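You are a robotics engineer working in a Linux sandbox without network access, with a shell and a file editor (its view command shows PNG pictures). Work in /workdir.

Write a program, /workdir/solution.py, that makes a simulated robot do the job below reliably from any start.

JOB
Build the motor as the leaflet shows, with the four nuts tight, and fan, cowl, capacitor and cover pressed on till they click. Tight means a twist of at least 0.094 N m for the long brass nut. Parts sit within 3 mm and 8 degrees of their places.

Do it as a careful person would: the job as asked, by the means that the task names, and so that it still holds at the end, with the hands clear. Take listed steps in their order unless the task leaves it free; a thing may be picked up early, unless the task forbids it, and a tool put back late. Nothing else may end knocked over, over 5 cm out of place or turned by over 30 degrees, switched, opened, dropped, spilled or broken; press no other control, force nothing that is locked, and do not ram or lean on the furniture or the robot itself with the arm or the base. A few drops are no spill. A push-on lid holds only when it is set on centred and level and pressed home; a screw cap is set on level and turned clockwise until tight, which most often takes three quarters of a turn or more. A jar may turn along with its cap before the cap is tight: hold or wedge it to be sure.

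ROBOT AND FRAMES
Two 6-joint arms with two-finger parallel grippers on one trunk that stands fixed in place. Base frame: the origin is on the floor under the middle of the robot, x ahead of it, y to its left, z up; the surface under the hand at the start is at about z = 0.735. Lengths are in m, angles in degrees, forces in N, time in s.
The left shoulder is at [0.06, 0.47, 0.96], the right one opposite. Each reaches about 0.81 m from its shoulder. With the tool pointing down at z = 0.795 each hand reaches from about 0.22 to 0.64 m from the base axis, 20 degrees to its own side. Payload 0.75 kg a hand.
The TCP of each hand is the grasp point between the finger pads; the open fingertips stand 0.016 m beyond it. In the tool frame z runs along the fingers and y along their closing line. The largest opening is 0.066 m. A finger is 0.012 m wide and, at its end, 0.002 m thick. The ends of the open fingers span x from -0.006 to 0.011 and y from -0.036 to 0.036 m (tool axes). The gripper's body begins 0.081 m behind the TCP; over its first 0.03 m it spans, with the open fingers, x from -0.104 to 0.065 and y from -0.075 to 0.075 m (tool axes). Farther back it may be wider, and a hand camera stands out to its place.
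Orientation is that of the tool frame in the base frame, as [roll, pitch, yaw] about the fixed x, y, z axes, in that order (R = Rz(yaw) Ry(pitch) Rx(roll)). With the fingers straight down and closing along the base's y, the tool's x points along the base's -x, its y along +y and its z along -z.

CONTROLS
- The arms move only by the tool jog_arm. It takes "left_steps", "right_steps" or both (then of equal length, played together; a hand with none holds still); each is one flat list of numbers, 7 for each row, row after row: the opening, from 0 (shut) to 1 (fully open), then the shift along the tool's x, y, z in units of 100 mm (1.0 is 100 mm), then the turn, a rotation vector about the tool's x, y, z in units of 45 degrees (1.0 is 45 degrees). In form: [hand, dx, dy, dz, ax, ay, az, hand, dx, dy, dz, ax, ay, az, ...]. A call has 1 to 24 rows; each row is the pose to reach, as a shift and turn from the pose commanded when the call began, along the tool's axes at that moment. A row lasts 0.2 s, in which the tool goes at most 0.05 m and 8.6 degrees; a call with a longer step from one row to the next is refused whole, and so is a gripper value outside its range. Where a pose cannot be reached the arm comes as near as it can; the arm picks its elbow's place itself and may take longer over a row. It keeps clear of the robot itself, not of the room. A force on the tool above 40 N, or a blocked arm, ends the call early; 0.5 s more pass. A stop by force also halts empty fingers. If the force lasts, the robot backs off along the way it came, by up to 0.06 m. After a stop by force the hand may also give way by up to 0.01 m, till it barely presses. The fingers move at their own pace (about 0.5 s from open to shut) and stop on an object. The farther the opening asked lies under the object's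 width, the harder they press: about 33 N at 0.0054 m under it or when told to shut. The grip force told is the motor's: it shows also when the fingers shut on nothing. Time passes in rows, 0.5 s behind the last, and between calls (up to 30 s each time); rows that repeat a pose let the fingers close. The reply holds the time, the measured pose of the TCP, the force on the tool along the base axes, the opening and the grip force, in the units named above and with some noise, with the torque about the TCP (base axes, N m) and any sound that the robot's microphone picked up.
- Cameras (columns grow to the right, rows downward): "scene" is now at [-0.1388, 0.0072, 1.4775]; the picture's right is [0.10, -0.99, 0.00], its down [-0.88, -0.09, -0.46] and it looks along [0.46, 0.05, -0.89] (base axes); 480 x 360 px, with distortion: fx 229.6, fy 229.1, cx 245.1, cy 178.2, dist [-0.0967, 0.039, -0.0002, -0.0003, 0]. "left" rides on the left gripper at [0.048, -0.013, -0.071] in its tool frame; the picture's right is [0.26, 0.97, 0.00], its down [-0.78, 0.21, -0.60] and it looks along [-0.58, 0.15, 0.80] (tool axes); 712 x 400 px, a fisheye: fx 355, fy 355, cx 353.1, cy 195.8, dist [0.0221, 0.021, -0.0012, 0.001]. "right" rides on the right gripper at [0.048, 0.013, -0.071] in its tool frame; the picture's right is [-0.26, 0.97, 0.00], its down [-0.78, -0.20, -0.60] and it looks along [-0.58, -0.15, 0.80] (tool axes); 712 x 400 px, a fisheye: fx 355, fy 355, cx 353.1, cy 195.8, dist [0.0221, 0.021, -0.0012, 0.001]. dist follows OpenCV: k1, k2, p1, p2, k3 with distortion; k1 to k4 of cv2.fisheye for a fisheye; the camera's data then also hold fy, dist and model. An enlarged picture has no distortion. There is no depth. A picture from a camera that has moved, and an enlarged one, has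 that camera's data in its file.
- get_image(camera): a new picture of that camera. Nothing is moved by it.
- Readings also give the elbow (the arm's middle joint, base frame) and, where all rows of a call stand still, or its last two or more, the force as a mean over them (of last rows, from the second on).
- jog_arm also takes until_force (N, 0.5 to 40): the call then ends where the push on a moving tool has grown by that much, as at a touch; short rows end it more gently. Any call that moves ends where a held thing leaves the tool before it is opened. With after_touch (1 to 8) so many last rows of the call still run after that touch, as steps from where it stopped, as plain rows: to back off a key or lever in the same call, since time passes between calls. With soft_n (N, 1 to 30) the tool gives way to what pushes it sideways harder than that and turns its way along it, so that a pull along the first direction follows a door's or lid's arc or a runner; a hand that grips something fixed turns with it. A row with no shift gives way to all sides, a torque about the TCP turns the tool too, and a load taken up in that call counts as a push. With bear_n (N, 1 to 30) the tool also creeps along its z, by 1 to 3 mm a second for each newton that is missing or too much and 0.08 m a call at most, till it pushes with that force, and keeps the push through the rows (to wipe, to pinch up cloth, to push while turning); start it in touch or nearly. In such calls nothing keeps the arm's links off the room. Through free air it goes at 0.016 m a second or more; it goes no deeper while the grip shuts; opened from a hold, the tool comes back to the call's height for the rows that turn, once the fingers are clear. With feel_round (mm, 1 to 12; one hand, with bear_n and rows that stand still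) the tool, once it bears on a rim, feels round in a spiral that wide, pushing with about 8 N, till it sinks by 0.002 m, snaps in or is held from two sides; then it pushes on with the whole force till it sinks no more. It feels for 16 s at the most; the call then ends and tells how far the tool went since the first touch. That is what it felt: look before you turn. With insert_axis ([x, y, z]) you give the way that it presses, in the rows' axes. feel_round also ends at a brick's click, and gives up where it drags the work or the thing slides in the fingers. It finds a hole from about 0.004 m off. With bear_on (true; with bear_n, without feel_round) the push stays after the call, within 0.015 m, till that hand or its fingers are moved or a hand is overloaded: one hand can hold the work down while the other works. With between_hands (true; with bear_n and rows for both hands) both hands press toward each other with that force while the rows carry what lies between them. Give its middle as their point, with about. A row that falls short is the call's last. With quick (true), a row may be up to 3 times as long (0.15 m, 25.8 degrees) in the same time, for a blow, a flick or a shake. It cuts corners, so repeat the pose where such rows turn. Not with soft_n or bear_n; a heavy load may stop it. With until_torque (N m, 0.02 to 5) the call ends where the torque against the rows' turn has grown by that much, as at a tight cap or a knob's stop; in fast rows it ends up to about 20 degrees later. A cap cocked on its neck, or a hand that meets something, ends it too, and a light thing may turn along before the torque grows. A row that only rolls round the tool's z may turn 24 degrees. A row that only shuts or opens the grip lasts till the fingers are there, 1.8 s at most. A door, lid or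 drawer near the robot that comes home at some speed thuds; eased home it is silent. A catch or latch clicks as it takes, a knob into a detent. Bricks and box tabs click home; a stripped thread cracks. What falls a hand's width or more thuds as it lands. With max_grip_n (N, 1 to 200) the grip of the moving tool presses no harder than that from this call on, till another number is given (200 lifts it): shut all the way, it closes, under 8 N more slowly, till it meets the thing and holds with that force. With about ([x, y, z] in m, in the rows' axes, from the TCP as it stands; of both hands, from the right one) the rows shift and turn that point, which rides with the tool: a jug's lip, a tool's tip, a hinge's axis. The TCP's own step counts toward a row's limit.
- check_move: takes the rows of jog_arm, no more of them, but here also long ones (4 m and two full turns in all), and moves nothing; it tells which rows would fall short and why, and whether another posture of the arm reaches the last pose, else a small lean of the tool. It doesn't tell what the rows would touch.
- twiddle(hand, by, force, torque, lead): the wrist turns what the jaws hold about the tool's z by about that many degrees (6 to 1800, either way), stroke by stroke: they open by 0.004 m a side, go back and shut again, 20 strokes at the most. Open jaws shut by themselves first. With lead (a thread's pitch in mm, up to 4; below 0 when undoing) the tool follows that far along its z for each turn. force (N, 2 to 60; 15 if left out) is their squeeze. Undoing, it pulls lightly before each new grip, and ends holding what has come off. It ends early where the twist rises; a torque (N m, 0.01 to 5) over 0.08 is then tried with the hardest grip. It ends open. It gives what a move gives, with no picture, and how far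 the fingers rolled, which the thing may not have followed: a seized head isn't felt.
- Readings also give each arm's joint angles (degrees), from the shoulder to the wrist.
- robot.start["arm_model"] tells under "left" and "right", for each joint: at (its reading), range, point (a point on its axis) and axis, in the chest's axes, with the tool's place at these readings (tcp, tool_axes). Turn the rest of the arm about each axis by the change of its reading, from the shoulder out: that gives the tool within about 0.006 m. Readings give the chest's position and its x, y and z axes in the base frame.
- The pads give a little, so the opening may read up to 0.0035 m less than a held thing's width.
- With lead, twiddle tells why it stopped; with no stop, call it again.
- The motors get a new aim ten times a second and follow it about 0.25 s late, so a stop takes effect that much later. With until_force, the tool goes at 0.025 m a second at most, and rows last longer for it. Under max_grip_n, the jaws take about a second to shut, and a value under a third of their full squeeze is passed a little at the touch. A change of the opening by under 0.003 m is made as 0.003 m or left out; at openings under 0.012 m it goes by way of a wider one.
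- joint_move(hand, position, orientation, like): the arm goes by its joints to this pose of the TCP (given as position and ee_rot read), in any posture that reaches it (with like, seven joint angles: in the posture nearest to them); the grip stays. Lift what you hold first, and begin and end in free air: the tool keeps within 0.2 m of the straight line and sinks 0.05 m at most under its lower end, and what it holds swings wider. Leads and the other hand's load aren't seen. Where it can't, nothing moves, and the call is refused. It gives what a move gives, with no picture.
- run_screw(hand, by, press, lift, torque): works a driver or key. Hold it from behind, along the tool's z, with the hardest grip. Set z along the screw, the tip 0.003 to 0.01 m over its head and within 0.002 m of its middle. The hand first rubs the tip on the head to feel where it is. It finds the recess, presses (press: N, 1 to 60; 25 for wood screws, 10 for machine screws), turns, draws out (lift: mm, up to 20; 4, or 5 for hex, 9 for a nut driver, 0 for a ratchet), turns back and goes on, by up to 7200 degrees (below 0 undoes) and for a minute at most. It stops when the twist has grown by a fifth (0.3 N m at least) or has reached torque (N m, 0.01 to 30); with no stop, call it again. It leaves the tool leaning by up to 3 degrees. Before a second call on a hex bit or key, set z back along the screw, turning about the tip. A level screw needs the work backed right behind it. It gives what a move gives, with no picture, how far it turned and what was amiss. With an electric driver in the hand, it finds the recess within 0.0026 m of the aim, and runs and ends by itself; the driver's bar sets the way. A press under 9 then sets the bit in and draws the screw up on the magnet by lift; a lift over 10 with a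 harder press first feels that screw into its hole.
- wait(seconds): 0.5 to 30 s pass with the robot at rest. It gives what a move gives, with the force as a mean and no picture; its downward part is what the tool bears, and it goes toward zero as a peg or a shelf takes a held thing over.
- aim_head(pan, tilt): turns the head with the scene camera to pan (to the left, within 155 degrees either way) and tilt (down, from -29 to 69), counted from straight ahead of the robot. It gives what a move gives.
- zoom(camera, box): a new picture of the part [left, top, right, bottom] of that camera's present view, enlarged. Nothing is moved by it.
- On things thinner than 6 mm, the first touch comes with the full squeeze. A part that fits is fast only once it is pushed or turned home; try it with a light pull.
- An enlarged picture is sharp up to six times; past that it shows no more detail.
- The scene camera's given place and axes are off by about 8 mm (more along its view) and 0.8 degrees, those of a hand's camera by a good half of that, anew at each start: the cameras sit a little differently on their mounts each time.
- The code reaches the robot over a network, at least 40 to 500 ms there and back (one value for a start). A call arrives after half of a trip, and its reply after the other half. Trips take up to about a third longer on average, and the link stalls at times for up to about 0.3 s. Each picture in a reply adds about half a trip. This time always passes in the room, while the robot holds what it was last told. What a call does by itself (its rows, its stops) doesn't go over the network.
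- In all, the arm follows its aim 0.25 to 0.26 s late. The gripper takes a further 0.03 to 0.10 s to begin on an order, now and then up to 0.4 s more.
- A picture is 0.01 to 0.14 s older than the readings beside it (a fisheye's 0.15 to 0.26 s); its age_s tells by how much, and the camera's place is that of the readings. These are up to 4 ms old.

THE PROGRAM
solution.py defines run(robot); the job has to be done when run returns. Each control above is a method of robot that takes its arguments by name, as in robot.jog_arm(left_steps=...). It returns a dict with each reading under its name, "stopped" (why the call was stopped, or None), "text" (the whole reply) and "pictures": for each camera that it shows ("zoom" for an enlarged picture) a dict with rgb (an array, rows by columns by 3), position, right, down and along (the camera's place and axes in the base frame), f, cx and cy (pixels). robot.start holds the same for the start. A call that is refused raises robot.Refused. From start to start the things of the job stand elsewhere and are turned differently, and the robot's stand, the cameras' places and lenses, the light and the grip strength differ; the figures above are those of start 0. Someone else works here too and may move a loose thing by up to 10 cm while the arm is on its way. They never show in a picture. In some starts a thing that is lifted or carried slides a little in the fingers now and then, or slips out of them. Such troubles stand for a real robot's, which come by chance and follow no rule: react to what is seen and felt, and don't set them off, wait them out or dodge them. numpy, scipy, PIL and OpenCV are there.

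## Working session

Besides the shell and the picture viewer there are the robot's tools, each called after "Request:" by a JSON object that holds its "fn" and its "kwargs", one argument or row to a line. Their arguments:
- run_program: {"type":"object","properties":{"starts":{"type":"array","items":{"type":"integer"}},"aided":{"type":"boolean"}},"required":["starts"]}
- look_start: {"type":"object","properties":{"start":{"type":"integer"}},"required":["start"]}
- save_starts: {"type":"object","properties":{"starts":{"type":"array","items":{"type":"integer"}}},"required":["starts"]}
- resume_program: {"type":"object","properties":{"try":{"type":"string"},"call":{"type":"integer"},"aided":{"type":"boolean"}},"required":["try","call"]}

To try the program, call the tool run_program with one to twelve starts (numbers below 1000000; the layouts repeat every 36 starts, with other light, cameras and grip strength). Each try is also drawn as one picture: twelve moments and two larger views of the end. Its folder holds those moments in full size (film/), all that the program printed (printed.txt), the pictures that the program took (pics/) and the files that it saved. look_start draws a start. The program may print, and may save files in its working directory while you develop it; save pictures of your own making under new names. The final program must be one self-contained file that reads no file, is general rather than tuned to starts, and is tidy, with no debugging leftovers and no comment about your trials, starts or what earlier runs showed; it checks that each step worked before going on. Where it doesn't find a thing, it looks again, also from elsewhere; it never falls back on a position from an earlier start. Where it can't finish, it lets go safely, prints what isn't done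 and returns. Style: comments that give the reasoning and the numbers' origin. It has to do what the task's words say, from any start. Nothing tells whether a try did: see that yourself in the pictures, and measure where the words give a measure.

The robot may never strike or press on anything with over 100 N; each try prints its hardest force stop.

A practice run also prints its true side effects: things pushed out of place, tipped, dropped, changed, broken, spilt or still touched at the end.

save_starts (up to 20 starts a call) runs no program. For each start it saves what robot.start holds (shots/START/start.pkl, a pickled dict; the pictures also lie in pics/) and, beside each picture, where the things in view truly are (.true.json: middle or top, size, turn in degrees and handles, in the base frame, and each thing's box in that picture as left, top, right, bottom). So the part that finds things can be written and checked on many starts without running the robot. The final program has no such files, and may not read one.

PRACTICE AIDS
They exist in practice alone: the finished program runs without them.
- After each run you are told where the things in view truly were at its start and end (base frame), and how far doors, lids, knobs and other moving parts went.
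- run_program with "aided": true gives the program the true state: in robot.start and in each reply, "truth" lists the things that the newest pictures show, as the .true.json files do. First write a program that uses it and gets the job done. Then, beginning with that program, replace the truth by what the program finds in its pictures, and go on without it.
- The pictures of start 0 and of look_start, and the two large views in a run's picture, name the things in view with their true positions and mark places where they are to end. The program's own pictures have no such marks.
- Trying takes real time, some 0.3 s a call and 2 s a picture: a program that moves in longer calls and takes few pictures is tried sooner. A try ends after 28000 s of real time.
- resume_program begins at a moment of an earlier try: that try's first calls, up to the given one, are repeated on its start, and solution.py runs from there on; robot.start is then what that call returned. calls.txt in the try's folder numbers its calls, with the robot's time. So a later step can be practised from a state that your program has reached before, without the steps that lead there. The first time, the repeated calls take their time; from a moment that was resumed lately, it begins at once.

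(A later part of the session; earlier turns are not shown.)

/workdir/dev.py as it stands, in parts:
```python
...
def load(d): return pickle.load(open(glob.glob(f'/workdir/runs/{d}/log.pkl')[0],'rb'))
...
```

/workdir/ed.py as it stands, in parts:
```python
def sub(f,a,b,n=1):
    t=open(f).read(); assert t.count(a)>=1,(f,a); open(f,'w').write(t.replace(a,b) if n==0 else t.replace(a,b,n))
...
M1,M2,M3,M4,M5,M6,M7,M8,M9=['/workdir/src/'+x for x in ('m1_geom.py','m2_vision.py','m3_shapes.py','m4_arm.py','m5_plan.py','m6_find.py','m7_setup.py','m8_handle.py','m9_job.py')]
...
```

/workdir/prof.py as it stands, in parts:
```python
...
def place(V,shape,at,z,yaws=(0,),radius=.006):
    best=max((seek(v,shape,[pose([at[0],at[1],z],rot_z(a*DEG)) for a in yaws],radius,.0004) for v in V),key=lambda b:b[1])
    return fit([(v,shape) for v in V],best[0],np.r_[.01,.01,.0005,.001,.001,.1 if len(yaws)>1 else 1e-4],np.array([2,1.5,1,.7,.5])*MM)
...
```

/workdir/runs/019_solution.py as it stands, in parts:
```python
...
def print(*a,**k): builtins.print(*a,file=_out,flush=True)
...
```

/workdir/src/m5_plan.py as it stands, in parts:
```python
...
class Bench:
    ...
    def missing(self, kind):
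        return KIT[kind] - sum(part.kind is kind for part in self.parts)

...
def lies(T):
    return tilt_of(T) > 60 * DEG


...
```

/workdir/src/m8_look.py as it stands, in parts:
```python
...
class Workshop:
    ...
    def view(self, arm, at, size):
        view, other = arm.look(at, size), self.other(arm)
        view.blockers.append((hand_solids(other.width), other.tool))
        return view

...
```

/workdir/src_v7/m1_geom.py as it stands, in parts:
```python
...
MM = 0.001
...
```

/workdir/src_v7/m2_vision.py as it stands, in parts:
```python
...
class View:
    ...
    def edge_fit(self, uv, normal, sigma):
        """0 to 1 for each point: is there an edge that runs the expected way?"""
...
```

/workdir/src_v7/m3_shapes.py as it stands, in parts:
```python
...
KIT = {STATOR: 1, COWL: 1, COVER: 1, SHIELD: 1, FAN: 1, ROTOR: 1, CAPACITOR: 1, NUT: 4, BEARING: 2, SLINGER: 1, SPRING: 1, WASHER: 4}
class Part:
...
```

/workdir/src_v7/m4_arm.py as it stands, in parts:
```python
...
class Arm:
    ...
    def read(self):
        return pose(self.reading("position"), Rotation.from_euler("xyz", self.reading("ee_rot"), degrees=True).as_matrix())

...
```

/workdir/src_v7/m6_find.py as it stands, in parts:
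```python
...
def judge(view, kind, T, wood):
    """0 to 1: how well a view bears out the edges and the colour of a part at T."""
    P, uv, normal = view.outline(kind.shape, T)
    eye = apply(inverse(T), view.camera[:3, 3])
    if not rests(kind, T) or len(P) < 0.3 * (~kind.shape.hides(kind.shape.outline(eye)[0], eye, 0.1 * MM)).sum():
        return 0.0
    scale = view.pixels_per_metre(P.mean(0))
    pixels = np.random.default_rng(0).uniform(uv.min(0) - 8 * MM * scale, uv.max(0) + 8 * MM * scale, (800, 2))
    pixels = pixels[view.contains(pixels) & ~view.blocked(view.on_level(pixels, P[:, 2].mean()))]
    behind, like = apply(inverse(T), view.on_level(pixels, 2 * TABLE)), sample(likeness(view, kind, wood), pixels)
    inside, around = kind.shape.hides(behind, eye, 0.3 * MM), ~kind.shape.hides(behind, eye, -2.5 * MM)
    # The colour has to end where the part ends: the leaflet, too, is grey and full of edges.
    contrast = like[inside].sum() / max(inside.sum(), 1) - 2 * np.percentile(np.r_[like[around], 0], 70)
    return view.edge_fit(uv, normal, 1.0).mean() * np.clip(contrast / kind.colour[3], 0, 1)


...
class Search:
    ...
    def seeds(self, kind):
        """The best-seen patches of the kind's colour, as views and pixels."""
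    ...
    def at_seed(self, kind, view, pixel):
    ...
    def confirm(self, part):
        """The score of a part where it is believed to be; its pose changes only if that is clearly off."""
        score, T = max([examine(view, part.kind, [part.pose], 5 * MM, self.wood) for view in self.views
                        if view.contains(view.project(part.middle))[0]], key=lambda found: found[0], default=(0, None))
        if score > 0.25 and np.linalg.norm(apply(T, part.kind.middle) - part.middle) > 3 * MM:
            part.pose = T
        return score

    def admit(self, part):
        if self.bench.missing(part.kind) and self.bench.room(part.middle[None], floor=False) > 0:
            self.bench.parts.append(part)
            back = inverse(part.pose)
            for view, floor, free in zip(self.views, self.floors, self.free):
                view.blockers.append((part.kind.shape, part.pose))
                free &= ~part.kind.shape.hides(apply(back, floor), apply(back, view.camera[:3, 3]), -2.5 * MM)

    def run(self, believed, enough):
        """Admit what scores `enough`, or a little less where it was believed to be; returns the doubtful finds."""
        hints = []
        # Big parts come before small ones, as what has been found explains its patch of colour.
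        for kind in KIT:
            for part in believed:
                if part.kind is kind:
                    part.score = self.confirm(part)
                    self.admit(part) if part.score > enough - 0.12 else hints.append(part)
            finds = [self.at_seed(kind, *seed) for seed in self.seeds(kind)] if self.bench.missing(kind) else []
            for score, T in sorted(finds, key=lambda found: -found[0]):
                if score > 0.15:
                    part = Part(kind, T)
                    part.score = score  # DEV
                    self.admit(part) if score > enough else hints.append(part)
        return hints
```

```bash
cd /workdir; cat src/m9_b_job.py; cat src/m9_a_fit.py
```

```text
# ---------------------------------------------------------------- the nuts

FLAT = 60 * DEG
LEAD = 1 * MM / 6  # what a nut sinks for each flat: the M6 thread has a pitch of 1 mm


class Mechanic(Fitter):
    """Also runs the nuts down, a flat at a time: over the motor a hand has to lean, so its wrist cannot spin them."""

    def stroke(self, plan, z, shift, steps):
        """Take a new grip on the nut at the height z and turn it on, while the hand goes by `shift`; returns whether it resisted.

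        A nut that resists wedges the jaws apart. For that its corners need the grip force (about 33 N) times a flat's
        length (7.45 mm): some 0.25 N m, well over the 0.094 N m that are asked for. The turn is made in several
        `steps`, so that it stops there: once past the corners, the jaws would twist the nut back.
        """
        arm = plan.arm
        path = [arm.posture(shifted(plan.tool(z, share * FLAT), plan.trim * UP + shift * min(1, 3 * share)))
                for share in np.linspace(0, 1, 9)]
        back = arm.aims_for(path[:plan.turned][::-1] or path[:1], path[plan.turned])
        aims = [arm.aim] + back + back[-1:] * 2
        arm.drive(aims, [plan.grasp.loose / arm.JAWS] * (len(aims) - 1) + [0], max_grip_n=NUT.squeeze)
        narrowest, plan.turned = arm.width, 0
        plan.trim = np.clip(plan.trim - 0.6 * (self.height(plan) - z), -7 * MM, 7 * MM)  # an arm sags more or less than reckoned
        if not 10 * MM < narrowest < 16 * MM:
            raise Trouble("the fingers missed the nut")
        widths = [narrowest]  # DEV
        for aims in np.array_split(arm.aims_for(path[1:], path[0]), steps):
            arm.drive(aims)
            plan.turned += len(aims)
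            widths.append(arm.width)  # DEV
            if arm.width > narrowest + 0.45 * MM:
                break
            narrowest = min(narrowest, arm.width)
        print("    stroke z %.1f" % (z / MM),  np.array(widths) / MM, (apply(arm.tool, plan.grasp.pad) - apply(plan.tool(z), plan.grasp.pad)) / MM, arm.reading("contact_force"), "trim %.1f" % (plan.trim / MM))  # DEV
        return arm.width > narrowest + 0.45 * MM

    def nut_height(self, goal, expected):
        """The height of a nut's foot as the cameras see it, or else as expected."""
        goal.part.pose = goal.pose(expected, rot_z(yaw_of(inverse(goal.site) @ goal.part.pose)))
        return expected if self.gap(goal) is None else goal.part.pose[2, 3]

    def run_down(self, goal, snug=False):
        """Turn a nut till it is tight, or if only `snug` till it is nearly down; returns how many strokes that took."""
        def wrench(lean):
            grasp = Grasp(NUT, 0, lean, 12.9 * MM, 0, NUT.grip)
            grasp.loose = grasp.width + 8 * MM  # the corners pass with 3 mm to spare on each side
            return grasp

        plan = self.reach_for(goal, wrench, FLAT)
        z, strokes, stalled = self.nut_height(goal, goal.part.pose[2, 3]), 0, 0
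        plan.arm.close_in(plan.tool(z), plan.grasp.pad, within=0.8 * MM)
        tight, plan.trim = False, plan.arm.offset[2]
        while not tight and not (snug and z < goal.home + 0.75 * MM):
            near = z < goal.home + 1.1 * MM and not snug
            count = 8 if near else int(np.clip(round((z - goal.home - (0.6 if snug else 0.9) * MM) / LEAD), 1, 12))
            # The arm's friction makes each stroke nudge the motor the same way, so the hand leans against its drift.
            start, drift = z, self.bench.base[:3, 3]
            pull = -unit(drift) * np.clip(0.6 * (np.linalg.norm(drift) - 1.5 * MM), 0, 2 * MM)
            for _ in range(count):
                # Till the thread has caught, the hand bears on it with a few newtons.
                starting = z > goal.home + 4 * MM and (stalled or strokes < 4)
                tight = self.stroke(plan, z, -2 * MM * UP if starting else pull - LEAD * UP, 4 if near or stalled else 1)
                strokes, z = strokes + 1, max(z - LEAD, goal.home)
                if tight:
                    break
            self.track_motor(plan.arm)
            seen = self.nut_height(goal, z)
            stalled = stalled + 1 if near or seen > z + 0.6 * (start - z) + 0.3 * MM else 0
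            z = seen if stalled else (z + seen) / 2
            goal.part.pose[2, 3] = z
            if z > goal.home + 2.6 * MM and (stalled > 1 or stalled and tight):
                goal.stuck = True
                raise Trouble("a nut does not run down its rod")
            tight &= z < goal.home + 2.6 * MM
            if stalled > 3 and not tight:
                raise Trouble("a nut does not get tight")
        self.let_go(plan)
        return strokes

    def screw_on(self, goal, attempt, snug=False):
        if goal.stuck or goal.part is None or attempt:
            self.put_in(goal, attempt)
        return self.run_down(goal, snug)

    def fit_nuts(self, goals):
        """Fit the four nuts, crosswise.

        A nut that is tightened alone tips the end shield over the stator's rim. So the first one waits just above its
        washer till the opposite one is tight. Then all are gone over, till four in a row no longer turn.
        """
        first, opposite, *others = goals
        self.persist(lambda attempt: self.screw_on(first, attempt, snug=True))
        firm = 0
        for goal in [opposite, first, *others] * 4:
            strokes = self.persist(lambda attempt: self.screw_on(goal, attempt))
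            print("nut done in", strokes, "strokes t=%.0f" % self.link.readings["time_s"])  # DEV
            firm = firm + 1 if strokes <= 1 else 1
            if firm == 4:
                break


# ---------------------------------------------------------------- the job

def leaflet(site):
    """The leaflet's steps after the base, each as its name and its goals. The heights follow from the parts' sizes."""
    rods = [rectangle(ROD, ROD, 0)[k][:2] for k in (0, 2, 1, 3)]
    rotor = Goal(site, ROTOR, (0, 0), 147, 59, 17.3, 17.3, caught=45, slack=2.5, tamps=[0])
    return [
        ("wave spring", [Goal(site, SPRING, (0, 0), 147, 53, 56.5, 41.9, slack=3, tamps=[17])]),
        ("lower bearing", [Goal(site, BEARING, (0, 0), 147, 51.2, 48, 43.3, tamps=[15], gently=True)]),
        ("stator", [Goal(site, STATOR, (0, 0), 147, 46.75, 41.65, 41.65, slack=2.2, tamps=[55])]),
        ("rotor", [rotor]),
        ("upper bearing", [Goal(site, BEARING, (0, 0), 172, 144, 103.3, 103.3, tamps=[15], onto=rotor)]),
        ("top end shield", [Goal(site, SHIELD, (0, 0), 165, 135, 103.6, 103.6, caught=124, fold=4, tamps=[30])]),
        # A held washer would catch in the thread, so it is let go as soon as the rod's tip is through it.
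        ("washers", [Goal(site, WASHER, rod, 160, 131.9, 129.8, 119.5, within=0.6, caught=131.2, slack=2, tamps=[8.5], gently=True)
                     for rod in rods]),
        ("nuts", [Goal(site, NUT, rod, 160, 131.9, 127.6, 121.65, slack=8, tamps=[0]) for rod in rods]),
        ("slinger ring", [Goal(site, SLINGER, (0, 0), 172, 143.5, 127.4, 127.4, slack=1.5, tamps=[12.5])]),
        ("fan", [Goal(site, FAN, (0, 0), 172, 143.5, 138, 133.2, caught=142, tamps=[0], clicks=True)]),
        ("cowl", [Goal(site, COWL, (0, 0), 172, 147, 121, 119.65, tamps=[20, 55], clicks=True)]),
        ("cover", [Goal(site, COVER, BOX, 64, 34, 30, 27.6, caught=31.5, fold=2, tamps=[20], clicks=True)]),
        ("capacitor", [Goal(site, CAPACITOR, CUP, 58, 27.85, 13, 7.8, caught=18, tamps=[8], clicks=True)])]


def run(robot):
    try:
        mechanic = Mechanic(robot)
    except Trouble as trouble:
        print(f"Nothing is done: {trouble}.")
        return
    steps = leaflet(mechanic.bench.base)
    try:
        mechanic.persist(lambda attempt: attempt or mechanic.survey())
        while steps:
            goals = steps[0][1]
            if goals[0].kind is NUT:
                mechanic.fit_nuts(goals)
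            else:
                for goal in goals:
                    mechanic.persist(lambda attempt: mechanic.put_in(goal, attempt))
            steps.pop(0)
    except Trouble as trouble:
        print(f"Not done: {', '.join(name for name, _ in steps)} ({trouble}).")
    try:
        mechanic.stand_down()
    except Trouble as trouble:
        print(f"The hands are not clear: {trouble}.")
# ---------------------------------------------------------------- taking parts up and putting them in

HOVER = 28 * MM  # how far above its work a hand waits and looks


class Fitter(Workshop):
    """Takes parts up and puts them in. A hand's `plan` tells how it holds its load and where that is to go."""

    def inspect(self, arm, part, T=None):
        """Look at a part; if there is room and a clear sight, from just where the tool will go in to take it at T."""
        before = None if T is None else backed(T, LOOK_FROM)
        handy = (T is not None and self.bench.room(apply(before, hand_points(arm.JAWS))) > 8 * MM
                 and hidden_share(self.bench, part, (before @ arm.eye)[:3, 3]) < 0.25)
        q = arm.posture(before) if handy else viewpoint(self.bench, arm, part)
        if q is None:
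            raise Trouble(f"the {arm.side} hand cannot look at the {part.kind.name}")
        self.look_from(arm, q)
        self.locate(arm, part)

    def grip(self, plan, T, way):
        """Close the hand on a part, with the tool at T, coming from the direction `way`."""
        arm, part, grasp = plan.arm, plan.part, plan.grasp
        # While the jaws shut, the hand creeps on by about a millimetre.
        arm.close_in(shifted(T, 0.9 * MM * way), grasp.pad, way, 1.1 * MM, depth_counts=1)
        if 0 < grasp.height < 1 * MM:  # for a thin ring on the tray, the fingertips have to be right down
            arm.bear(grasp.pad, 2)
        arm.set_jaws(0, max_grip_n=part.kind.squeeze)
        print("   grip", d6(difference(inverse(T) @ arm.tool, np.eye(4))), "width %.1f force %.1f" % (arm.width / MM, arm.reading("finger_force")))  # DEV
        if not grasp.least - 4 * MM < arm.width < grasp.width + 4 * MM:
            raise Trouble(f"the fingers missed the {part.kind.name}")
        slip = inverse(arm.tool) @ T
        slip[1, 3] -= apply(slip, grasp.pad)[1]  # the jaws centre it between them
        arm.load, arm.plan, arm.held, arm.gripped = part, plan, slip @ inverse(grasp.tool), arm.width

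    def take(self, plan):
        arm, grasp = plan.arm, plan.grasp
        T = plan.pick
        way = UP if plan.from_above else -T[:3, 2]
        self.park(self.other(arm))
        self.shape_hand(arm, grasp.wide)
        if np.linalg.norm(apply(arm.tool, grasp.pad) - apply(T, grasp.pad) - 40 * MM * way) > 15 * MM or arm.tool[:3, 1] @ T[:3, 1] < 0.98:
            self.move(arm, arm.posture(shifted(T, 30 * MM * way)))
        self.grip(plan, T, way)
        T = arm.tool
        if plan.drag.any():
            arm.glide(shifted(T, 12 * MM * UP), 6 * MM)
            arm.glide(shifted(T, plan.drag + 15 * MM * UP), 10 * MM)
        arm.glide(shifted(T, plan.drag + 30 * MM * UP), 6 * MM, hold=1)

    def sight_load(self, plan, at_motor=True):
        """Measure how the load sits in the fingers; returns how far that is from what was thought."""
        arm, part, kind = plan.arm, plan.part, plan.part.kind
        expected = part.pose = arm.tool @ arm.held
        views, doubt = self.views_of(part, self.eyes if at_motor else [arm], at_motor), spread(1.5, 1.5, 2, 2)
        slid = [seek(view, kind.shape, [expected], 7 * MM, 0.6 * MM, level=False)[0] for view in views]
        T, agree = self.measure(part, views, doubt, [expected] + slid)
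        if agree < 0.6:  # it may have swung about the line between the pads
            pad = arm.tool @ pose(plan.grasp.pad)
            swung = [pad @ pose(R=rot_y(a * DEG)) @ inverse(pad) @ expected for a in range(-45, 46, 5)]
            T, agree = self.measure(part, views, doubt, [T] + [seek(view, kind.shape, swung, 10 * MM, 0.6 * MM, level=False)[0] for view in views])
        if agree > 0.35:
            part.pose, arm.held = T, inverse(arm.tool) @ T
        plan.grasp = copy.copy(plan.grasp)
        plan.grasp.tool = inverse(arm.held)
        return departure(kind, part.pose, expected)

    def plan_load(self, arm, goal, afresh=False):
        """Where to take the load, as it truly sits in the fingers: where it was to go if possible, else to a free spot."""
        old, part = arm.plan, arm.load
        moved = self.sight_load(old, at_motor=False)

        def plan_to(target):
            return plan_placing(self.bench, arm, part, old.grasp, target)

        plan = Plan(np.inf) if afresh else plan_to(old.goal) or (old if moved < 3 * MM else Plan(np.inf))
        for onward in (goal if goal and goal.kind is part.kind else None, None):
            plan = plan or plan_via_spot(self.bench, self.arms, part, onward, plan_to)
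        arm.plan = plan or plan_putting_down(self.bench, arm, old.grasp)
        return arm.plan

    def fetch(self, goal, afresh):
        """Get a part for a goal into a hand in such a way that it can be put there; returns the plan for that.

        With `afresh`, a part that is already held is set down and taken anew.
        """
        seen, good_enough = [], 8
        for _ in range(16):
            for arm in self.arms:
                if arm.load:
                    plan = self.plan_load(arm, goal, afresh)
                    print("  carry", describe(plan))  # DEV
                    if plan.goal is goal:
                        return plan
                    self.set_aside(plan)
                    seen, good_enough = [], good_enough + 4
            parts, afresh = self.bench.loose(goal.kind), False
            plan = (plan_job(self.bench, self.arms, [part for part, _ in seen[-1:] if part in parts], goal, good_enough)
                    or plan_job(self.bench, self.arms, parts, goal, good_enough))
            if plan: print("  plan t=%.0f" % self.link.readings["time_s"], describe(plan))  # DEV
            unseen = [part for part in parts if all(part is not other for other, _ in seen)]
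            if (plan.part, plan.arm) in seen:
                self.take(plan)
            elif plan:
                self.inspect(plan.arm, plan.part, None if plan.from_above else plan.pick)
                seen.append((plan.part, plan.arm))
            elif unseen:  # that there is no grasp may be due to a badly known pose
                seen.append((unseen[0], self.by_reach(unseen[0].middle)[0]))
                self.inspect(*seen[-1][::-1])
            else:
                break
        raise Trouble(f"no {goal.kind.name} is to be {'had' if self.bench.loose(goal.kind) else 'seen'}")

    def height(self, plan):
        """The height of the part's foot, going by the hand."""
        return (apply(plan.arm.tool, plan.grasp.pad) - apply(plan.tool(0), plan.grasp.pad))[2]

    def sink(self, plan, T, floor):
        """Go straight down from T, where a fine approach has ended, till the part's foot is at the height `floor` or
        the hand is held up; returns whether it got there."""
        arm = plan.arm
        top = now = self.height(plan)
        gone, free = 0.0, arm.borne
        while now - floor > 0.6 * MM:
            # The arm gives about 1 mm for 1.7 N, so 6 mm at a time cannot build up much force unnoticed.
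            step = np.clip(now - floor + 0.5 * MM, 2 * MM, 6 * MM)
            arm.run_along(T, -UP, np.linspace(gone, gone + step, 4) / MM)
            gone, before, now = gone + step, now, self.height(plan)
            print("    sink", apply(inverse(self.bench.base) @ arm.tool @ inverse(plan.grasp.tool), np.zeros(3)) / MM, "short %.1f" % ((gone - top + now) / MM), arm.reading("contact_force"))  # DEV
            free = min(free, arm.borne)
            if before - now > 0.6 * step:
                top = now + gone
            elif gone - (top - now) > (3 if arm.borne > free + 4 else 6.5) * MM:
                return False
        return True

    def let_go(self, plan):
        arm = plan.arm
        arm.load = None
        arm.set_jaws(plan.grasp.loose)
        self.link.call("wait", seconds=0.5)
        arm.glide(shifted(arm.tool, 25 * MM * UP), 6 * MM, hold=1)

    def set_aside(self, plan):
        arm, spot = plan.arm, plan.goal
        self.park(self.other(arm))
        self.move(arm, arm.posture(plan.tool(spot.clear)))
        self.sight_load(plan, at_motor=False)
        T = plan.tool(4 * MM)
        arm.close_in(T, plan.grasp.pad, within=3 * MM)
        self.sink(plan, T, -2 * MM)
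        arm.bear(plan.grasp.pad, 0)
        plan.part.pose = spot.rest(plan.R)
        self.let_go(plan)

    def bring(self, plan, z, sweep=0.0):
        """Take the hand to a little above where it has its part at the height z, and the other hand's camera to watch."""
        arm, part, goal = plan.arm, plan.part, plan.goal
        above = plan.tool(max(goal.clear, z + HOVER))
        q = arm.posture(above)
        if self.meets_other(arm, q) or self.meets_other(arm, arm.posture(plan.tool(z, sweep))):
            self.park(self.other(arm))
        self.move(arm, q)
        self.track_motor(arm)
        if goal.clear > z + HOVER + 8 * MM:
            arm.glide(plan.tool(z + HOVER), 8 * MM)
        if arm.load:
            part.pose = goal.pose(z, plan.R)
        self.watch(arm, part, [plan.tool(z), plan.tool(z, sweep), plan.tool(goal.home, sweep / 2), above])

    def lean_of(self, goal):
        """How far the top of the part at a goal stands beside its place."""
        if goal is None or self.gap(goal) is None:
            return np.zeros(3)
        return (apply(goal.part.pose, goal.kind.height * UP) - goal.pose(0)[:3, 3]) * [1, 1, 0]

    def ease_in(self, plan, T):
        """Go down from T with a thin ring, which gives way in the fingers so easily that only the cameras can tell
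        whether it enters; returns whether it has."""
        part, goal, gone = plan.part, plan.goal, 0.0
        for _ in range(3):
            step = self.height(plan) - goal.release
            plan.arm.run_along(T, -UP, np.linspace(gone, gone + step, 4) / MM)
            gone, slid = gone + step, self.sight_load(plan)
            # A tilted washer still falls down its rod, but a tilted bearing jams in its seat.
            if np.linalg.norm((part.pose - goal.pose(0))[:2, 3]) > 1.5 * MM or part.kind is BEARING and tilt_of(part.pose) > 5 * DEG:
                return False
            if part.pose[2, 3] < goal.caught or slid > 1.2 * MM:
                break
        return part.pose[2, 3] < goal.caught

    def lower(self, plan):
        """Lower the load into its place, as far as it goes without force."""
        arm, part, goal = plan.arm, plan.part, plan.goal
        # If it is held up again and again, the aim is tried a little to each side.
        nudges = [np.array([x, y, 0]) * MM for x, y in ((0, 0), (0, 0), (1, 0), (-1, 0), (0, 1), (0, -1))]
        attitude, slid = plan.tool(0)[:3, :3], self.sight_load(plan)
        aim = self.lean_of(goal.onto)
        for attempt in range(9):
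            if slid > 4 * MM or np.linalg.norm(rot_vector(plan.tool(0)[:3, :3] @ attitude.T)) > 6 * DEG:
                raise Trouble(f"the {part.kind.name} has shifted in the fingers")
            T = shifted(plan.tool(max(goal.entry + 2.5 * MM, goal.release)), aim + nudges[0] * (not goal.gently))
            arm.close_in(T, arm.held[:3, 3])
            slid = self.sight_load(plan)
            off = part.pose[:3, 3] - goal.pose(0)[:3, 3] - aim - nudges[0] * (not goal.gently)
            if np.linalg.norm(off[:2]) > goal.within + 0.15 * attempt * MM:
                continue
            if goal.gently:
                if self.ease_in(plan, T):
                    return
            else:
                down = self.sink(plan, T, goal.release)
                if goal.clicks and not down and goal.caught < self.height(plan) < goal.entry - 4 * MM:
                    arm.bear(plan.grasp.pad, 9)  # a push fit that is well inside only rubs
                if down or self.height(plan) < goal.caught:
                    if goal.release == goal.home or not down:
                        arm.bear(plan.grasp.pad, 0)
                    return
            arm.glide(shifted(T, (HOVER - 2.5 * MM) * UP), 6 * MM)
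            nudges, slid, aim = nudges[1:] + nudges[:1], self.sight_load(plan), self.lean_of(goal.onto)
        raise Trouble(f"the {part.kind.name} does not go in")

    def insert(self, plan):
        part, goal = plan.part, plan.goal
        self.bring(plan, goal.entry)
        self.link.clicked = self.link.thudded = False
        try:
            self.lower(plan)
        except Trouble as trouble:
            if plan.arm.load:
                raise
            print(trouble)  # right over its place, so it may well have fallen in
        part.pose = goal.pose(np.clip(self.height(plan), goal.home, max(goal.entry, goal.release)), plan.R)
        goal.part, goal.plan, part.fitted = part, plan, True
        self.let_go(plan)

    def gap(self, goal):
        """How far the part that has been let go at a goal stands above its place; None if it is not seen there."""
        part, kind, before = goal.part, goal.kind, goal.part.pose
        if not self.eyes:
            self.gather_round(part)
        R, top = rot_z(yaw_of(inverse(goal.site) @ before)), max(before[2, 3], goal.home) + 3 * MM
        guesses = [goal.pose(z, R @ rot_z(spin)) for z in np.linspace(goal.home, top, 2 + int((top - goal.home) / (2.5 * MM)))
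                   for spin in (turns(kind, 2.5 * MM) if kind in (NUT, FAN) else [0])]
        part.pose = goal.pose((before[2, 3] + goal.home) / 2)
        views = self.views_of(part, self.eyes)
        part.pose = goal.pose(before[2, 3] if kind is NUT else goal.home)
        T, agree = self.measure(part, views, spread(0.6, 2, 3, 8), guesses)
        # The shield's bare lug looks half like a washer.
        there = (agree > (0.6 if kind is WASHER else 0.48) and np.linalg.norm((T - goal.pose(0))[:2, 3]) < 3.5 * MM
                 and T[2, 3] > goal.home - 1.5 * MM)
        part.pose = T if there else before
        return T[2, 3] - goal.home + kind.radius * max(0, tilt_of(T) - 2 * DEG) if there else None

    def reach_for(self, goal, grasp_at, sweep=0.0):
        """Bring an empty hand to above the part that stands at a goal; returns the plan."""
        z = max(goal.part.pose[2, 3], goal.home)
        for heights in ([z, goal.home], [z]):
            plans = [plan_touch(self.bench, [arm], goal, grasp_at, heights, sweep) for arm in self.arms]
            plan = min(plans, key=lambda plan: plan.cost - 0.5 * (plan.arm in self.eyes[:1]))
            if plan:
                print("  touch t=%.0f" % self.link.readings["time_s"], describe(plan))  # DEV
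                self.shape_hand(plan.arm, plan.grasp.loose)
                self.bring(plan, z, sweep)
                return plan
        raise Trouble(f"no hand can get at the {goal.kind.name} on the motor")

    def tamp(self, goal, width, most):
        """Press on a part's top with the fingertips, harder and harder, up to `most` newtons or a click."""
        askew, rise = (inverse(goal.site) @ goal.part.pose)[:2, 2], goal.kind.radius * np.sin(tilt_of(goal.part.pose))
        if goal.kind is BEARING and goal.gently and tilt_of(goal.part.pose) > 4 * DEG:  # jammed askew: press its high side
            goal, width = copy.copy(goal), 0
            goal.at = goal.at - 0.55 * goal.kind.radius * unit(askew)
        plan = self.reach_for(goal, lambda lean: Tamp(goal.kind, lean, width))
        arm, pad, force = plan.arm, plan.grasp.pad, 6.0
        T = plan.tool(max(goal.part.pose[2, 3], goal.home) + rise + 3.5 * MM)
        arm.close_in(T, pad, within=0.9 * MM)
        self.sink(plan, T, goal.home - 1 * MM)
        for _ in range(9):
            arm.bear(pad, force)
            print("    press %.0f" % force, (apply(arm.tool, pad) - apply(plan.tool(goal.home), pad)) / MM, arm.reading("contact_force"))  # DEV
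            astray = self.height(plan) < goal.home - 3 * MM or np.linalg.norm((apply(arm.tool, pad) - apply(T, pad))[:2]) > 5 * MM
            if self.link.clicked or astray or arm.borne > most - 1.5:
                break
            force = min(force + np.clip(most - arm.borne, 2, 6), most + 5)
        arm.bear(pad, 0)
        arm.glide(shifted(arm.tool, 25 * MM * UP), 6 * MM, hold=1)
        self.shape_hand(arm, max(width, 30 * MM))

    def strayed(self, goal, surely):
        """Has a part left its goal? Unless it `surely` has, it has to turn up somewhere on the bench."""
        part, missing = goal.part, self.bench.missing(goal.kind)
        self.bench.parts.remove(part)
        try:
            self.survey()
        finally:
            if surely or self.bench.missing(goal.kind) <= missing:
                goal.part = None
            else:
                self.bench.parts.append(part)
        return goal.part is None

    def seat(self, goal):
        """See to it that the part which has been let go at a goal is home."""
        # Push fits go home under 24 N at most, and the force reading is off by some newtons; the others only slide.
        presses = list(zip(itertools.cycle(goal.tamps), (31, 35) if goal.clicks else (12, 20)))
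        while not (goal.clicks and self.link.clicked):
            gap, fell, self.link.thudded = self.gap(goal), self.link.thudded, False
            # Thin rings are hard to make out in their places, and come to no harm by a press; other parts may topple.
            if (fell or gap is None and not (presses and goal.kind.height < 9 * MM)) and self.strayed(goal, fell and gap is None):
                raise Trouble(f"the {goal.kind.name} has not stayed in its place")
            if not goal.clicks and gap is not None and gap < goal.slack:
                break
            if presses:
                width, force = presses.pop(0)
                self.tamp(goal, width * MM, force)
            elif goal.clicks or (gap or 0) > 2.6 * MM:
                goal.stuck = True
                raise Trouble(f"the {goal.kind.name} is stuck short of its place")
            else:
                break
        for done in filter(None, (goal, goal.onto)):
            z = done.part.pose[2, 3] if done.kind is NUT else done.home
            done.part.pose = done.pose(z, done.plan.R if done.fold else rot_z(yaw_of(inverse(done.site) @ done.part.pose)))

    def extract(self, goal):
        """Take a stuck part out again, the way that it went in."""
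        plan, part = goal.plan, goal.part
        arm, z, goal.stuck = plan.arm, part.pose[2, 3], False
        self.shape_hand(arm, plan.grasp.loose)
        self.bring(plan, z)
        self.grip(plan, plan.tool(z), UP)
        arm.load, free = None, arm.borne
        arm.glide(shifted(arm.tool, 6 * MM * UP), 2 * MM)
        if free - arm.borne > part.kind.weight + 8:
            arm.bear(plan.grasp.pad, 0)
            raise Trouble(f"the {goal.kind.name} does not come out with a light pull")
        arm.load, goal.part, part.fitted = part, None, False
        arm.glide(plan.tool(goal.entry + HOVER), 4 * MM)

    def free_hands(self):
        for arm in self.arms:
            if not arm.load and arm.opening == 0:
                arm.set_jaws(arm.width + 6 * MM)
                self.link.call("wait", seconds=0.5)
            self.withdraw(arm, self.bulk(arm))

    def persist(self, work):
        """Do a piece of work; after a mishap get the hands clear, look at the bench and try again."""
        for attempt in range(8):
            try:
                if attempt:
                    self.free_hands()
                    if not any(arm.load for arm in self.arms):
                        self.survey()
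                return work(attempt)
            except Trouble as trouble:
                print(f"{trouble}; trying again")
                last = trouble
        raise last

    def put_in(self, goal, attempt):
        if goal.stuck:
            self.extract(goal)
        if goal.part is None:
            self.insert(self.fetch(goal, afresh=attempt % 3 == 2 and goal.kind is not ROTOR))  # which cannot stand
        self.seat(goal)

    def stand_down(self):
        """Set down what is held, and draw both hands back."""
        self.free_hands()
        for arm in self.arms:
            if arm.load:
                self.set_aside(self.plan_load(arm, None, afresh=True))
        self.park_both()
```

```bash
cd /workdir; cat tmp/t12a.txt; cat > tmp/t15.py <<'E'
import pickle,numpy as np
rows=pickle.load(open('tmp/f1.pkl','rb'))
print(len(rows))
for k in sorted(set(r['kind'] for r in rows)):
    T=[r for r in rows if r['kind']==k and r['d']<0.007]; F=[r for r in rows if r['kind']==k and r['d']>=0.007]
    f=lambda r:'%s/%d e%.2f w%.2f a%.2f j%.2f n%d %s'%(r['run'][-2:],r['i'],r['edge'],np.nanmin(r['bins']),r['agree'],r['judge'],r['n'],'L' if r['lying'] else '')
    print(k,len(T),len(F))
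    print('  T',' | '.join(f(r) for r in sorted(T,key=lambda r:r['judge'])[:6]))
    print('  F',' | '.join(f(r)+' %s %.0f'%(r['near'][1][:6],r['near'][0]*1000) for r in sorted(F,key=lambda r:-(r['edge']+np.nanmin(r['bins'])))[:7]))
E
python3 - < tmp/t15.py
```

```text
020_start26 71
020_start29 127
020_start28 154
019_start17 232
232
bearing 2 31
  T 26/248 e0.85 w0.83 a0.75 j0.85 n223  | 26/76 e0.94 w0.92 a0.91 j0.94 n227 
  F 17/354 e0.37 w0.31 a0.17 j0.00 n223  top en 16 | 17/240 e0.37 w0.30 a0.18 j0.00 n222  top en 21 | 28/66 e0.40 w0.27 a0.38 j0.40 n213  slinge 13 | 26/295 e0.37 w0.24 a0.24 j0.00 n221  top en 33 | 17/176 e0.56 w0.01 a0.26 j0.00 n181  fan 28 | 26/248 e0.37 w0.16 a0.29 j0.00 n221  top en 39 | 26/66 e0.30 w0.23 a0.39 j0.00 n223  rotor 111
cover 0 29
  T 
  F 17/569 e0.86 w0.83 a0.79 j0.86 n70  nut 79 | 17/354 e0.85 w0.76 a0.85 j0.85 n62  nut 78 | 17/287 e0.81 w0.70 a0.87 j0.81 n60  nut 79 | 26/348 e0.74 w0.66 a0.53 j0.74 n51  washer 71 | 29/572 e0.75 w0.64 a0.76 j0.74 n77  washer 87 | 26/338 e0.83 w0.56 a0.95 j0.83 n44  washer 69 | 28/1033 e0.75 w0.63 a0.84 j0.75 n70  cowl 236
fan 6 26
  T 29/572 e0.57 w0.52 a0.62 j0.57 n208  | 26/89 e0.58 w0.40 a0.63 j0.58 n123  | 26/348 e0.61 w0.58 a0.71 j0.61 n207  | 17/569 e0.63 w0.52 a0.65 j0.63 n202  | 17/613 e0.71 w0.65 a0.77 j0.71 n212  | 29/66 e0.74 w0.70 a0.65 j0.74 n215 
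  F 29/572 e0.73 w0.00 a0.62 j0.00 n134  cowl 90 | 17/176 e0.64 w0.00 a0.47 j0.00 n180  bearin 76 | 29/607 e0.61 w0.00 a0.45 j0.00 n182  nut 140 | 26/76 e0.58 w0.00 a0.23 j0.00 n166  nut 144 | 29/1440 e0.52 w0.00 a0.42 j0.00 n119  washer 213 | 26/295 e0.50 w0.00 a0.27 j0.00 n150  washer 64 | 26/260 e0.48 w0.00 a0.36 j0.00 n180  washer 62
rotor 3 66
  T 26/66 e0.70 w0.61 a0.85 j0.25 n209  | 28/66 e0.68 w0.64 a0.92 j0.68 n212  | 28/68 e0.78 w0.74 a0.96 j0.78 n103 
  F 17/240 e0.62 w0.52 a0.48 j0.62 n75 L nut 78 | 26/338 e0.61 w0.31 a0.57 j0.61 n81 L washer 68 | 17/287 e0.42 w0.26 a0.39 j0.42 n106 L nut 84 | 17/569 e0.40 w0.22 a0.30 j0.40 n88 L nut 83 | 26/348 e0.34 w0.28 a0.27 j0.34 n88 L washer 65 | 26/338 e0.51 w0.09 a0.56 j0.00 n70 L nut 94 | 26/295 e0.33 w0.24 a0.52 j0.33 n97 L top en 15
top end shield 4 10
  T 28/68 e0.44 w0.12 a0.64 j0.44 n279  | 17/66 e0.45 w0.28 a0.60 j0.45 n295  | 17/354 e0.66 w0.50 a0.77 j0.66 n302  | 17/240 e0.67 w0.58 a0.78 j0.67 n292 
  F 29/1516 e0.50 w0.05 a0.42 j0.00 n178  washer 227 | 28/66 e0.53 w0.00 a0.66 j0.00 n278  nut 139 | 29/607 e0.46 w0.00 a0.64 j0.00 n277  nut 130 | 29/532 e0.41 w0.00 a0.27 j0.00 n261  nut 154 | 29/572 e0.23 w0.17 a0.21 j0.23 n293  washer 74 | 26/248 e0.22 w0.17 a0.31 j0.00 n297  top en 33 | 26/89 e0.32 w0.00 a0.29 j0.00 n263  fan 56
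washer 0 55
  T 
  F 17/569 e0.85 w0.77 a0.69 j0.85 n49  bearin 14 | 26/248 e0.86 w0.73 a0.81 j0.86 n43  bearin 12 | 17/613 e0.78 w0.61 a0.62 j0.78 n42  top en 39 | 17/840 e0.61 w0.32 a0.62 j0.61 n92  top en 29 | 17/840 e0.61 w0.23 a0.57 j0.61 n92  top en 34 | 17/527 e0.60 w0.23 a0.45 j0.60 n92  top en 30 | 17/569 e0.39 w0.31 a0.58 j0.00 n93  fan 19
```

```bash
cd /workdir; cat ed.py; cat > tmp/e.py <<'E'
from ed import *
sub(M6,'''    return view.edge_fit(uv, normal, 1.0).mean() * np.clip(contrast / kind.colour[3], 0, 1)
''','''    fits, colour = view.edge_fit(uv, normal, 1.0), contrast / kind.colour[3]
    if kind.size < 25 * MM:
        return fits.mean() * np.clip(colour, 0, 1)
    # Straight edges abound on the bench, but only a big part itself shows its edges in all four directions.
    # That outweighs its colour, which on bare metal depends on the surroundings.
    angle = np.arctan2(normal[:, 1], normal[:, 0])
    sector = np.round((angle - np.angle(np.exp(2j * angle).sum()) / 2) / (np.pi / 4)) % 4
    weakest = min([fits[sector == k].mean() for k in range(4) if (sector == k).sum() > 3], default=0)
    return np.mean([fits.mean()] + [weakest] * lies(T)) * np.clip(max(colour, (weakest - 0.35) / 0.2), 0, 1)
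''')
s=open(M6).read(); i=s.index('        hints = []\n        # Big parts')
s=s[:i]+'''        hints = []
        # Big parts come before small ones, as what has been found explains its patch of colour.
        for kind in KIT:
            doubtful = []
            for part in believed:
                if part.kind is kind:
                    score = self.confirm(part)
                    self.admit(part) if score > enough - 0.12 else doubtful.append((score, part))
            # From afar, a small look-alike must not stand in for a part that is merely hard to see in its old place.
            trusted = self.close or not doubtful or kind.size > 15 * MM
            finds = [self.at_seed(kind, *seed) for seed in self.seeds(kind)] if self.bench.missing(kind) else []
            for score, T in sorted(finds, key=lambda found: -found[0]):
                if trusted and score > enough:
                    self.admit(Part(kind, T))
                elif score > 0.15:
                    doubtful.append((score, Part(kind, T)))
            hints += [part for _, part in sorted(doubtful, key=lambda found: -found[0])]
        return hints
'''
open(M6,'w').write(s)
E
python3 - < tmp/e.py; grep -n "def lies" -A3 src/*.py; grep -n "\.score" src/*.py exp11.py mock.py tmp/t8.py; cat tmp/t8.py; cat mock.py
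```

```text
def sub(f,a,b,n=1):
    t=open(f).read(); assert t.count(a)>=1,(f,a); open(f,'w').write(t.replace(a,b) if n==0 else t.replace(a,b,n))
def between(f,a,b,new):
    t=open(f).read(); i=t.index(a); j=t.index(b,i) if b else len(t); open(f,'w').write(t[:i]+new+t[j:])
M1,M2,M3,M4,M5,M6,M7,M8,M9=['/workdir/src/'+x for x in ('m1_geom.py','m2_vision.py','m3_shapes.py','m4_arm.py','m5_plan.py','m6_find.py','m7_setup.py','m8_handle.py','m9_job.py')]
M8='/workdir/src/m8_look.py'; MA='/workdir/src/m9_a_fit.py'; MB='/workdir/src/m9_b_job.py'
src/m5_plan.py:111:def lies(T):
src/m5_plan.py-112-    return tilt_of(T) > 60 * DEG
src/m5_plan.py-113-
src/m5_plan.py-114-
# head survey regression on the first survey of the 019 runs
from dev import *
import builtins,sys,dev
dev.print=lambda *a,**k:None
for run in RUNS:
    log,notes=load2(run)
    class Rb:
        start=log[0][2]; i=0
        class Refused(Exception): pass
        def note(s,*a,**k): pass
        def __getattr__(s,n):
            def f(**k):
                Rb.i+=1
                while log[Rb.i][0]!=n or (n in('zoom','get_image') and log[Rb.i][1]['camera']!='scene'): Rb.i+=1
                rep=dict(log[Rb.i][2])
                if rep.get('pictures'): rep['pictures']={c:{**p,'rgb':p['rgb']} for c,p in rep['pictures'].items()}
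                return rep
            return f
    link=Link(Rb()); h=Head(link); b=Bench(h.stand); t=time.time()
    hints=Search(b,h.views()).run([Part(kind,pose(np.array(at)*MM)) for kind,at in NESTS],0.45)
    builtins.print(run,'%.0f s'%(time.time()-t),'missing',[k.name for k in KIT if b.missing(k)],'tilted',[(p.kind.name,round(tilt_of(p.pose)/DEG)) for p in b.parts if tilt_of(p.pose)>5*DEG],'hints',len(hints))
"""python3 mock.py LAYOUT...: the whole job against an ideal kinematic robot with perfect sight (checks flow and planning only)"""
from dev import *
import builtins,traceback,io,os
src=open('devlog.py').read(); exec(src[src.index('def describe'):])
KK={k.name:k for k in KIT}; VERB=os.environ.get('V')
log0=load2('017_start0')[0]; START=log0[0][2]
class Mock:
    class Refused(Exception): pass
    def __init__(s,M,L):
        s.M=M; s.t=0; s.calls=0; s.pics=0; s.cmd={k:rest_joints(k) for k in SHOULDER}; s.q=dict(s.cmd); s.w={k:.066 for k in SHOULDER}; s.block=0; s.fz=0; s.heard=None; s.arms={}; s.rise=0
        s.start=s.reply(); s.start['pictures']={k:{**p,'rgb':np.zeros((400,712,3),np.uint8)} for k,p in START['pictures'].items()}; s.minapart=(1,0)
    def note(s,*a,**k): pass
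    def reply(s):
        r={'stopped':None,'text':'','time_s':s.t}
        for k in SHOULDER:
            T=forward(k,s.q[k]); r.update({k+'_position':T[:3,3].tolist(),k+'_ee_rot':Rotation.from_matrix(T[:3,:3]).as_euler('xyz',degrees=True).tolist(),k+'_gripper_width':s.w[k],k+'_contact_force':[0,0,s.fz],k+'_ft_torque':[0,0,0],k+'_finger_force':0,k+'_joint angles':[0]*7})
        if s.heard: r['heard']=s.heard; s.heard=None
        s.calls+=1; s.t+=.3; return r
    def settle(s,k):
        a=s.arms.get(k); c=s.cmd[k]+(a.sag(s.q[k]) if a else 0); c=s.cmd[k]+(a.sag(c) if a else 0); s.q[k]=np.clip(s.q[k],c-Arm.PLAY,c+Arm.PLAY)
    def joint_move(s,hand,position,orientation,like): s.cmd[hand]=joints_for(hand,pose(position,Rotation.from_euler('xyz',orientation,degrees=True).as_matrix())); s.settle(hand); s.t+=2; return s.reply()
    def wait(s,seconds): s.t+=seconds; return s.reply()
    def jog_arm(s,**k):
        side='left' if 'left_steps' in k else 'right'; rows=np.reshape(k[side+'_steps'],(-1,7)); T0=forward(side,s.cmd[side]); assert len(rows)<=24; last=np.zeros(7)
        for r in rows:
            assert np.linalg.norm(r[1:4]-last[1:4])<=.5 and np.linalg.norm(rot_vector(rot(r[4:]*45*DEG)@rot(last[4:]*45*DEG).T))<8.6*DEG; last=r
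            s.cmd[side]=joints_for(side,T0@nudged(np.eye(4),np.r_[r[1:4]*.1,r[4:]*45*DEG])); s.settle(side); w=max(r[0]*.066,s.block if r[0]==0 else 0); s.t+=.2+(.6 if abs(w-s.w[side])>.002 else 0); s.w[side]=w
            if len(s.arms)==2: s.minapart=min(s.minapart,(apart(*[arm_balls(a,s.q[a.side]) for a in s.arms.values()]),s.t))
        if s.rise and 'max_grip_n' not in k and rows[-1][0]==0: s.w[side]+=.001
        s.t+=.5; return s.reply()
def job(n):
    seed,n=divmod(n,100); rng=np.random.default_rng(seed*100+n); M,L=pickle.load(open(f'tmp/lay{n}.pkl','rb')); R=Mock(M,L); G=vars(sys.modules['dev']); G['describe']=describe; out=[]
    G['print']=(builtins.print if VERB else lambda *a,**k: out.append(' '.join(map(str,a))))
    class H:
        def __init__(s,link): s.stand=pose(-M)
        def views(s): R.t+=3; return []
    def cal(arm,stand):
        arm.geometry=Geometry(arm.side,stand); R.arms[arm.side]=arm; R.t+=30
        if seed: arm.geometry._set(np.r_[rng.normal(0,1.8*DEG,6),np.zeros(12)])
        arm.eye=arm.given_eye=inverse(tr(arm.side,START))@arm.lens.given
    class S:
        def __init__(s,b,views): s.b=b
        def run(s,believed,enough):
            s.b.parts+= believed if len(believed)+len(s.b.parts)>8 else [Part(KK[k],T) for k,T in L]; return []
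    class V:
        def __init__(s,arm): s.tool=arm.tool; s.camera=arm.tool@arm.eye; s.blockers=[]; R.pics+=1; R.t+=.5
        def outline(s,*a): return [[0]*99]
    G.update(Head=H,calibrate=cal,Search=S,fit=lambda items,T,*a,**k:(T,.9),seek=lambda v,sh,g,*a,**k:(g[0],.9)); Arm.look=lambda s,*a: V(s)
    class Mech(MechanicReal):
        nz={}
        def grip(s,plan,T,way): R.block=plan.grasp.width-.7*MM; super().grip(plan,T,way)
        def let_go(s,plan): R.block=0; R.rise=0; super().let_go(plan)
        def stroke(s,plan,z,sinks,steps):
            g=plan.goal; R.block=12.2*MM; s.nz[g]=max(s.nz.get(g,127.7*MM)-LEAD,g.home); R.rise=s.nz[g]<=g.home; return super().stroke(plan,z,sinks,steps)
        def measure(s,part,views,doubt,guesses):
            if not part.fitted: return part.pose,.9
            g=[g for _,gs in s.steps for g in gs if g.part is part][0]
            z=s.nz.get(g,127.7*MM) if g.kind is NUT else g.home+(2.4*MM+g.slack*(g.kind is not SPRING) if (g.clicks or seed>1) and not getattr(g,'tamped',0) else 0)
            return g.pose(z,guesses[0][:3,:3]),.9
        def watch(s,arm,part,poses):
            super().watch(arm,part,poses)
            if len(s.eyes)<2: G['print']('no watcher',part.kind.name,arm.side)
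        def tamp(s,g,w,f): g.tamped=1; R.click=g.clicks; super().tamp(g,w,f); R.click=0
    def bear(s,point,force):
        R.fz=force; R.heard='snap' if force>17 and getattr(R,'click',0) else None; s.drive([s.aim]*4)
    Arm.bear=bear; G['Mechanic']=Mech
    def leaf(site): Mech.steps=leafletReal(site); return list(Mech.steps)
    G['leaflet']=leaf; t0=time.time()
    try: run(R)
    except Exception: out.append(traceback.format_exc())
    builtins.print('==',seed,n,M[:2],'sim %.0f s, calls %d, pics %d, cpu %.0f, arms apart %.0f at %.0f'%(R.t,R.calls,R.pics,time.time()-t0,R.minapart[0]/MM,R.minapart[1]))
    last=''
    for l in out:
        w=l.split(); key=' '.join(w[2:]) if w[0] in('plan','touch') else ''
        if w[0] in('plan','touch','carry'):
            if (float(w[w.index('cost')+1])>8 or 'spot' in l) and key!=last: builtins.print(l)
            last=key
        elif not l.startswith(' ') and w[0] not in('nut',) and 'missing []' not in l: builtins.print(l[:1500])
MechanicReal,leafletReal=Mechanic,leaflet
for n in map(int,sys.argv[1:]): job(n)
```

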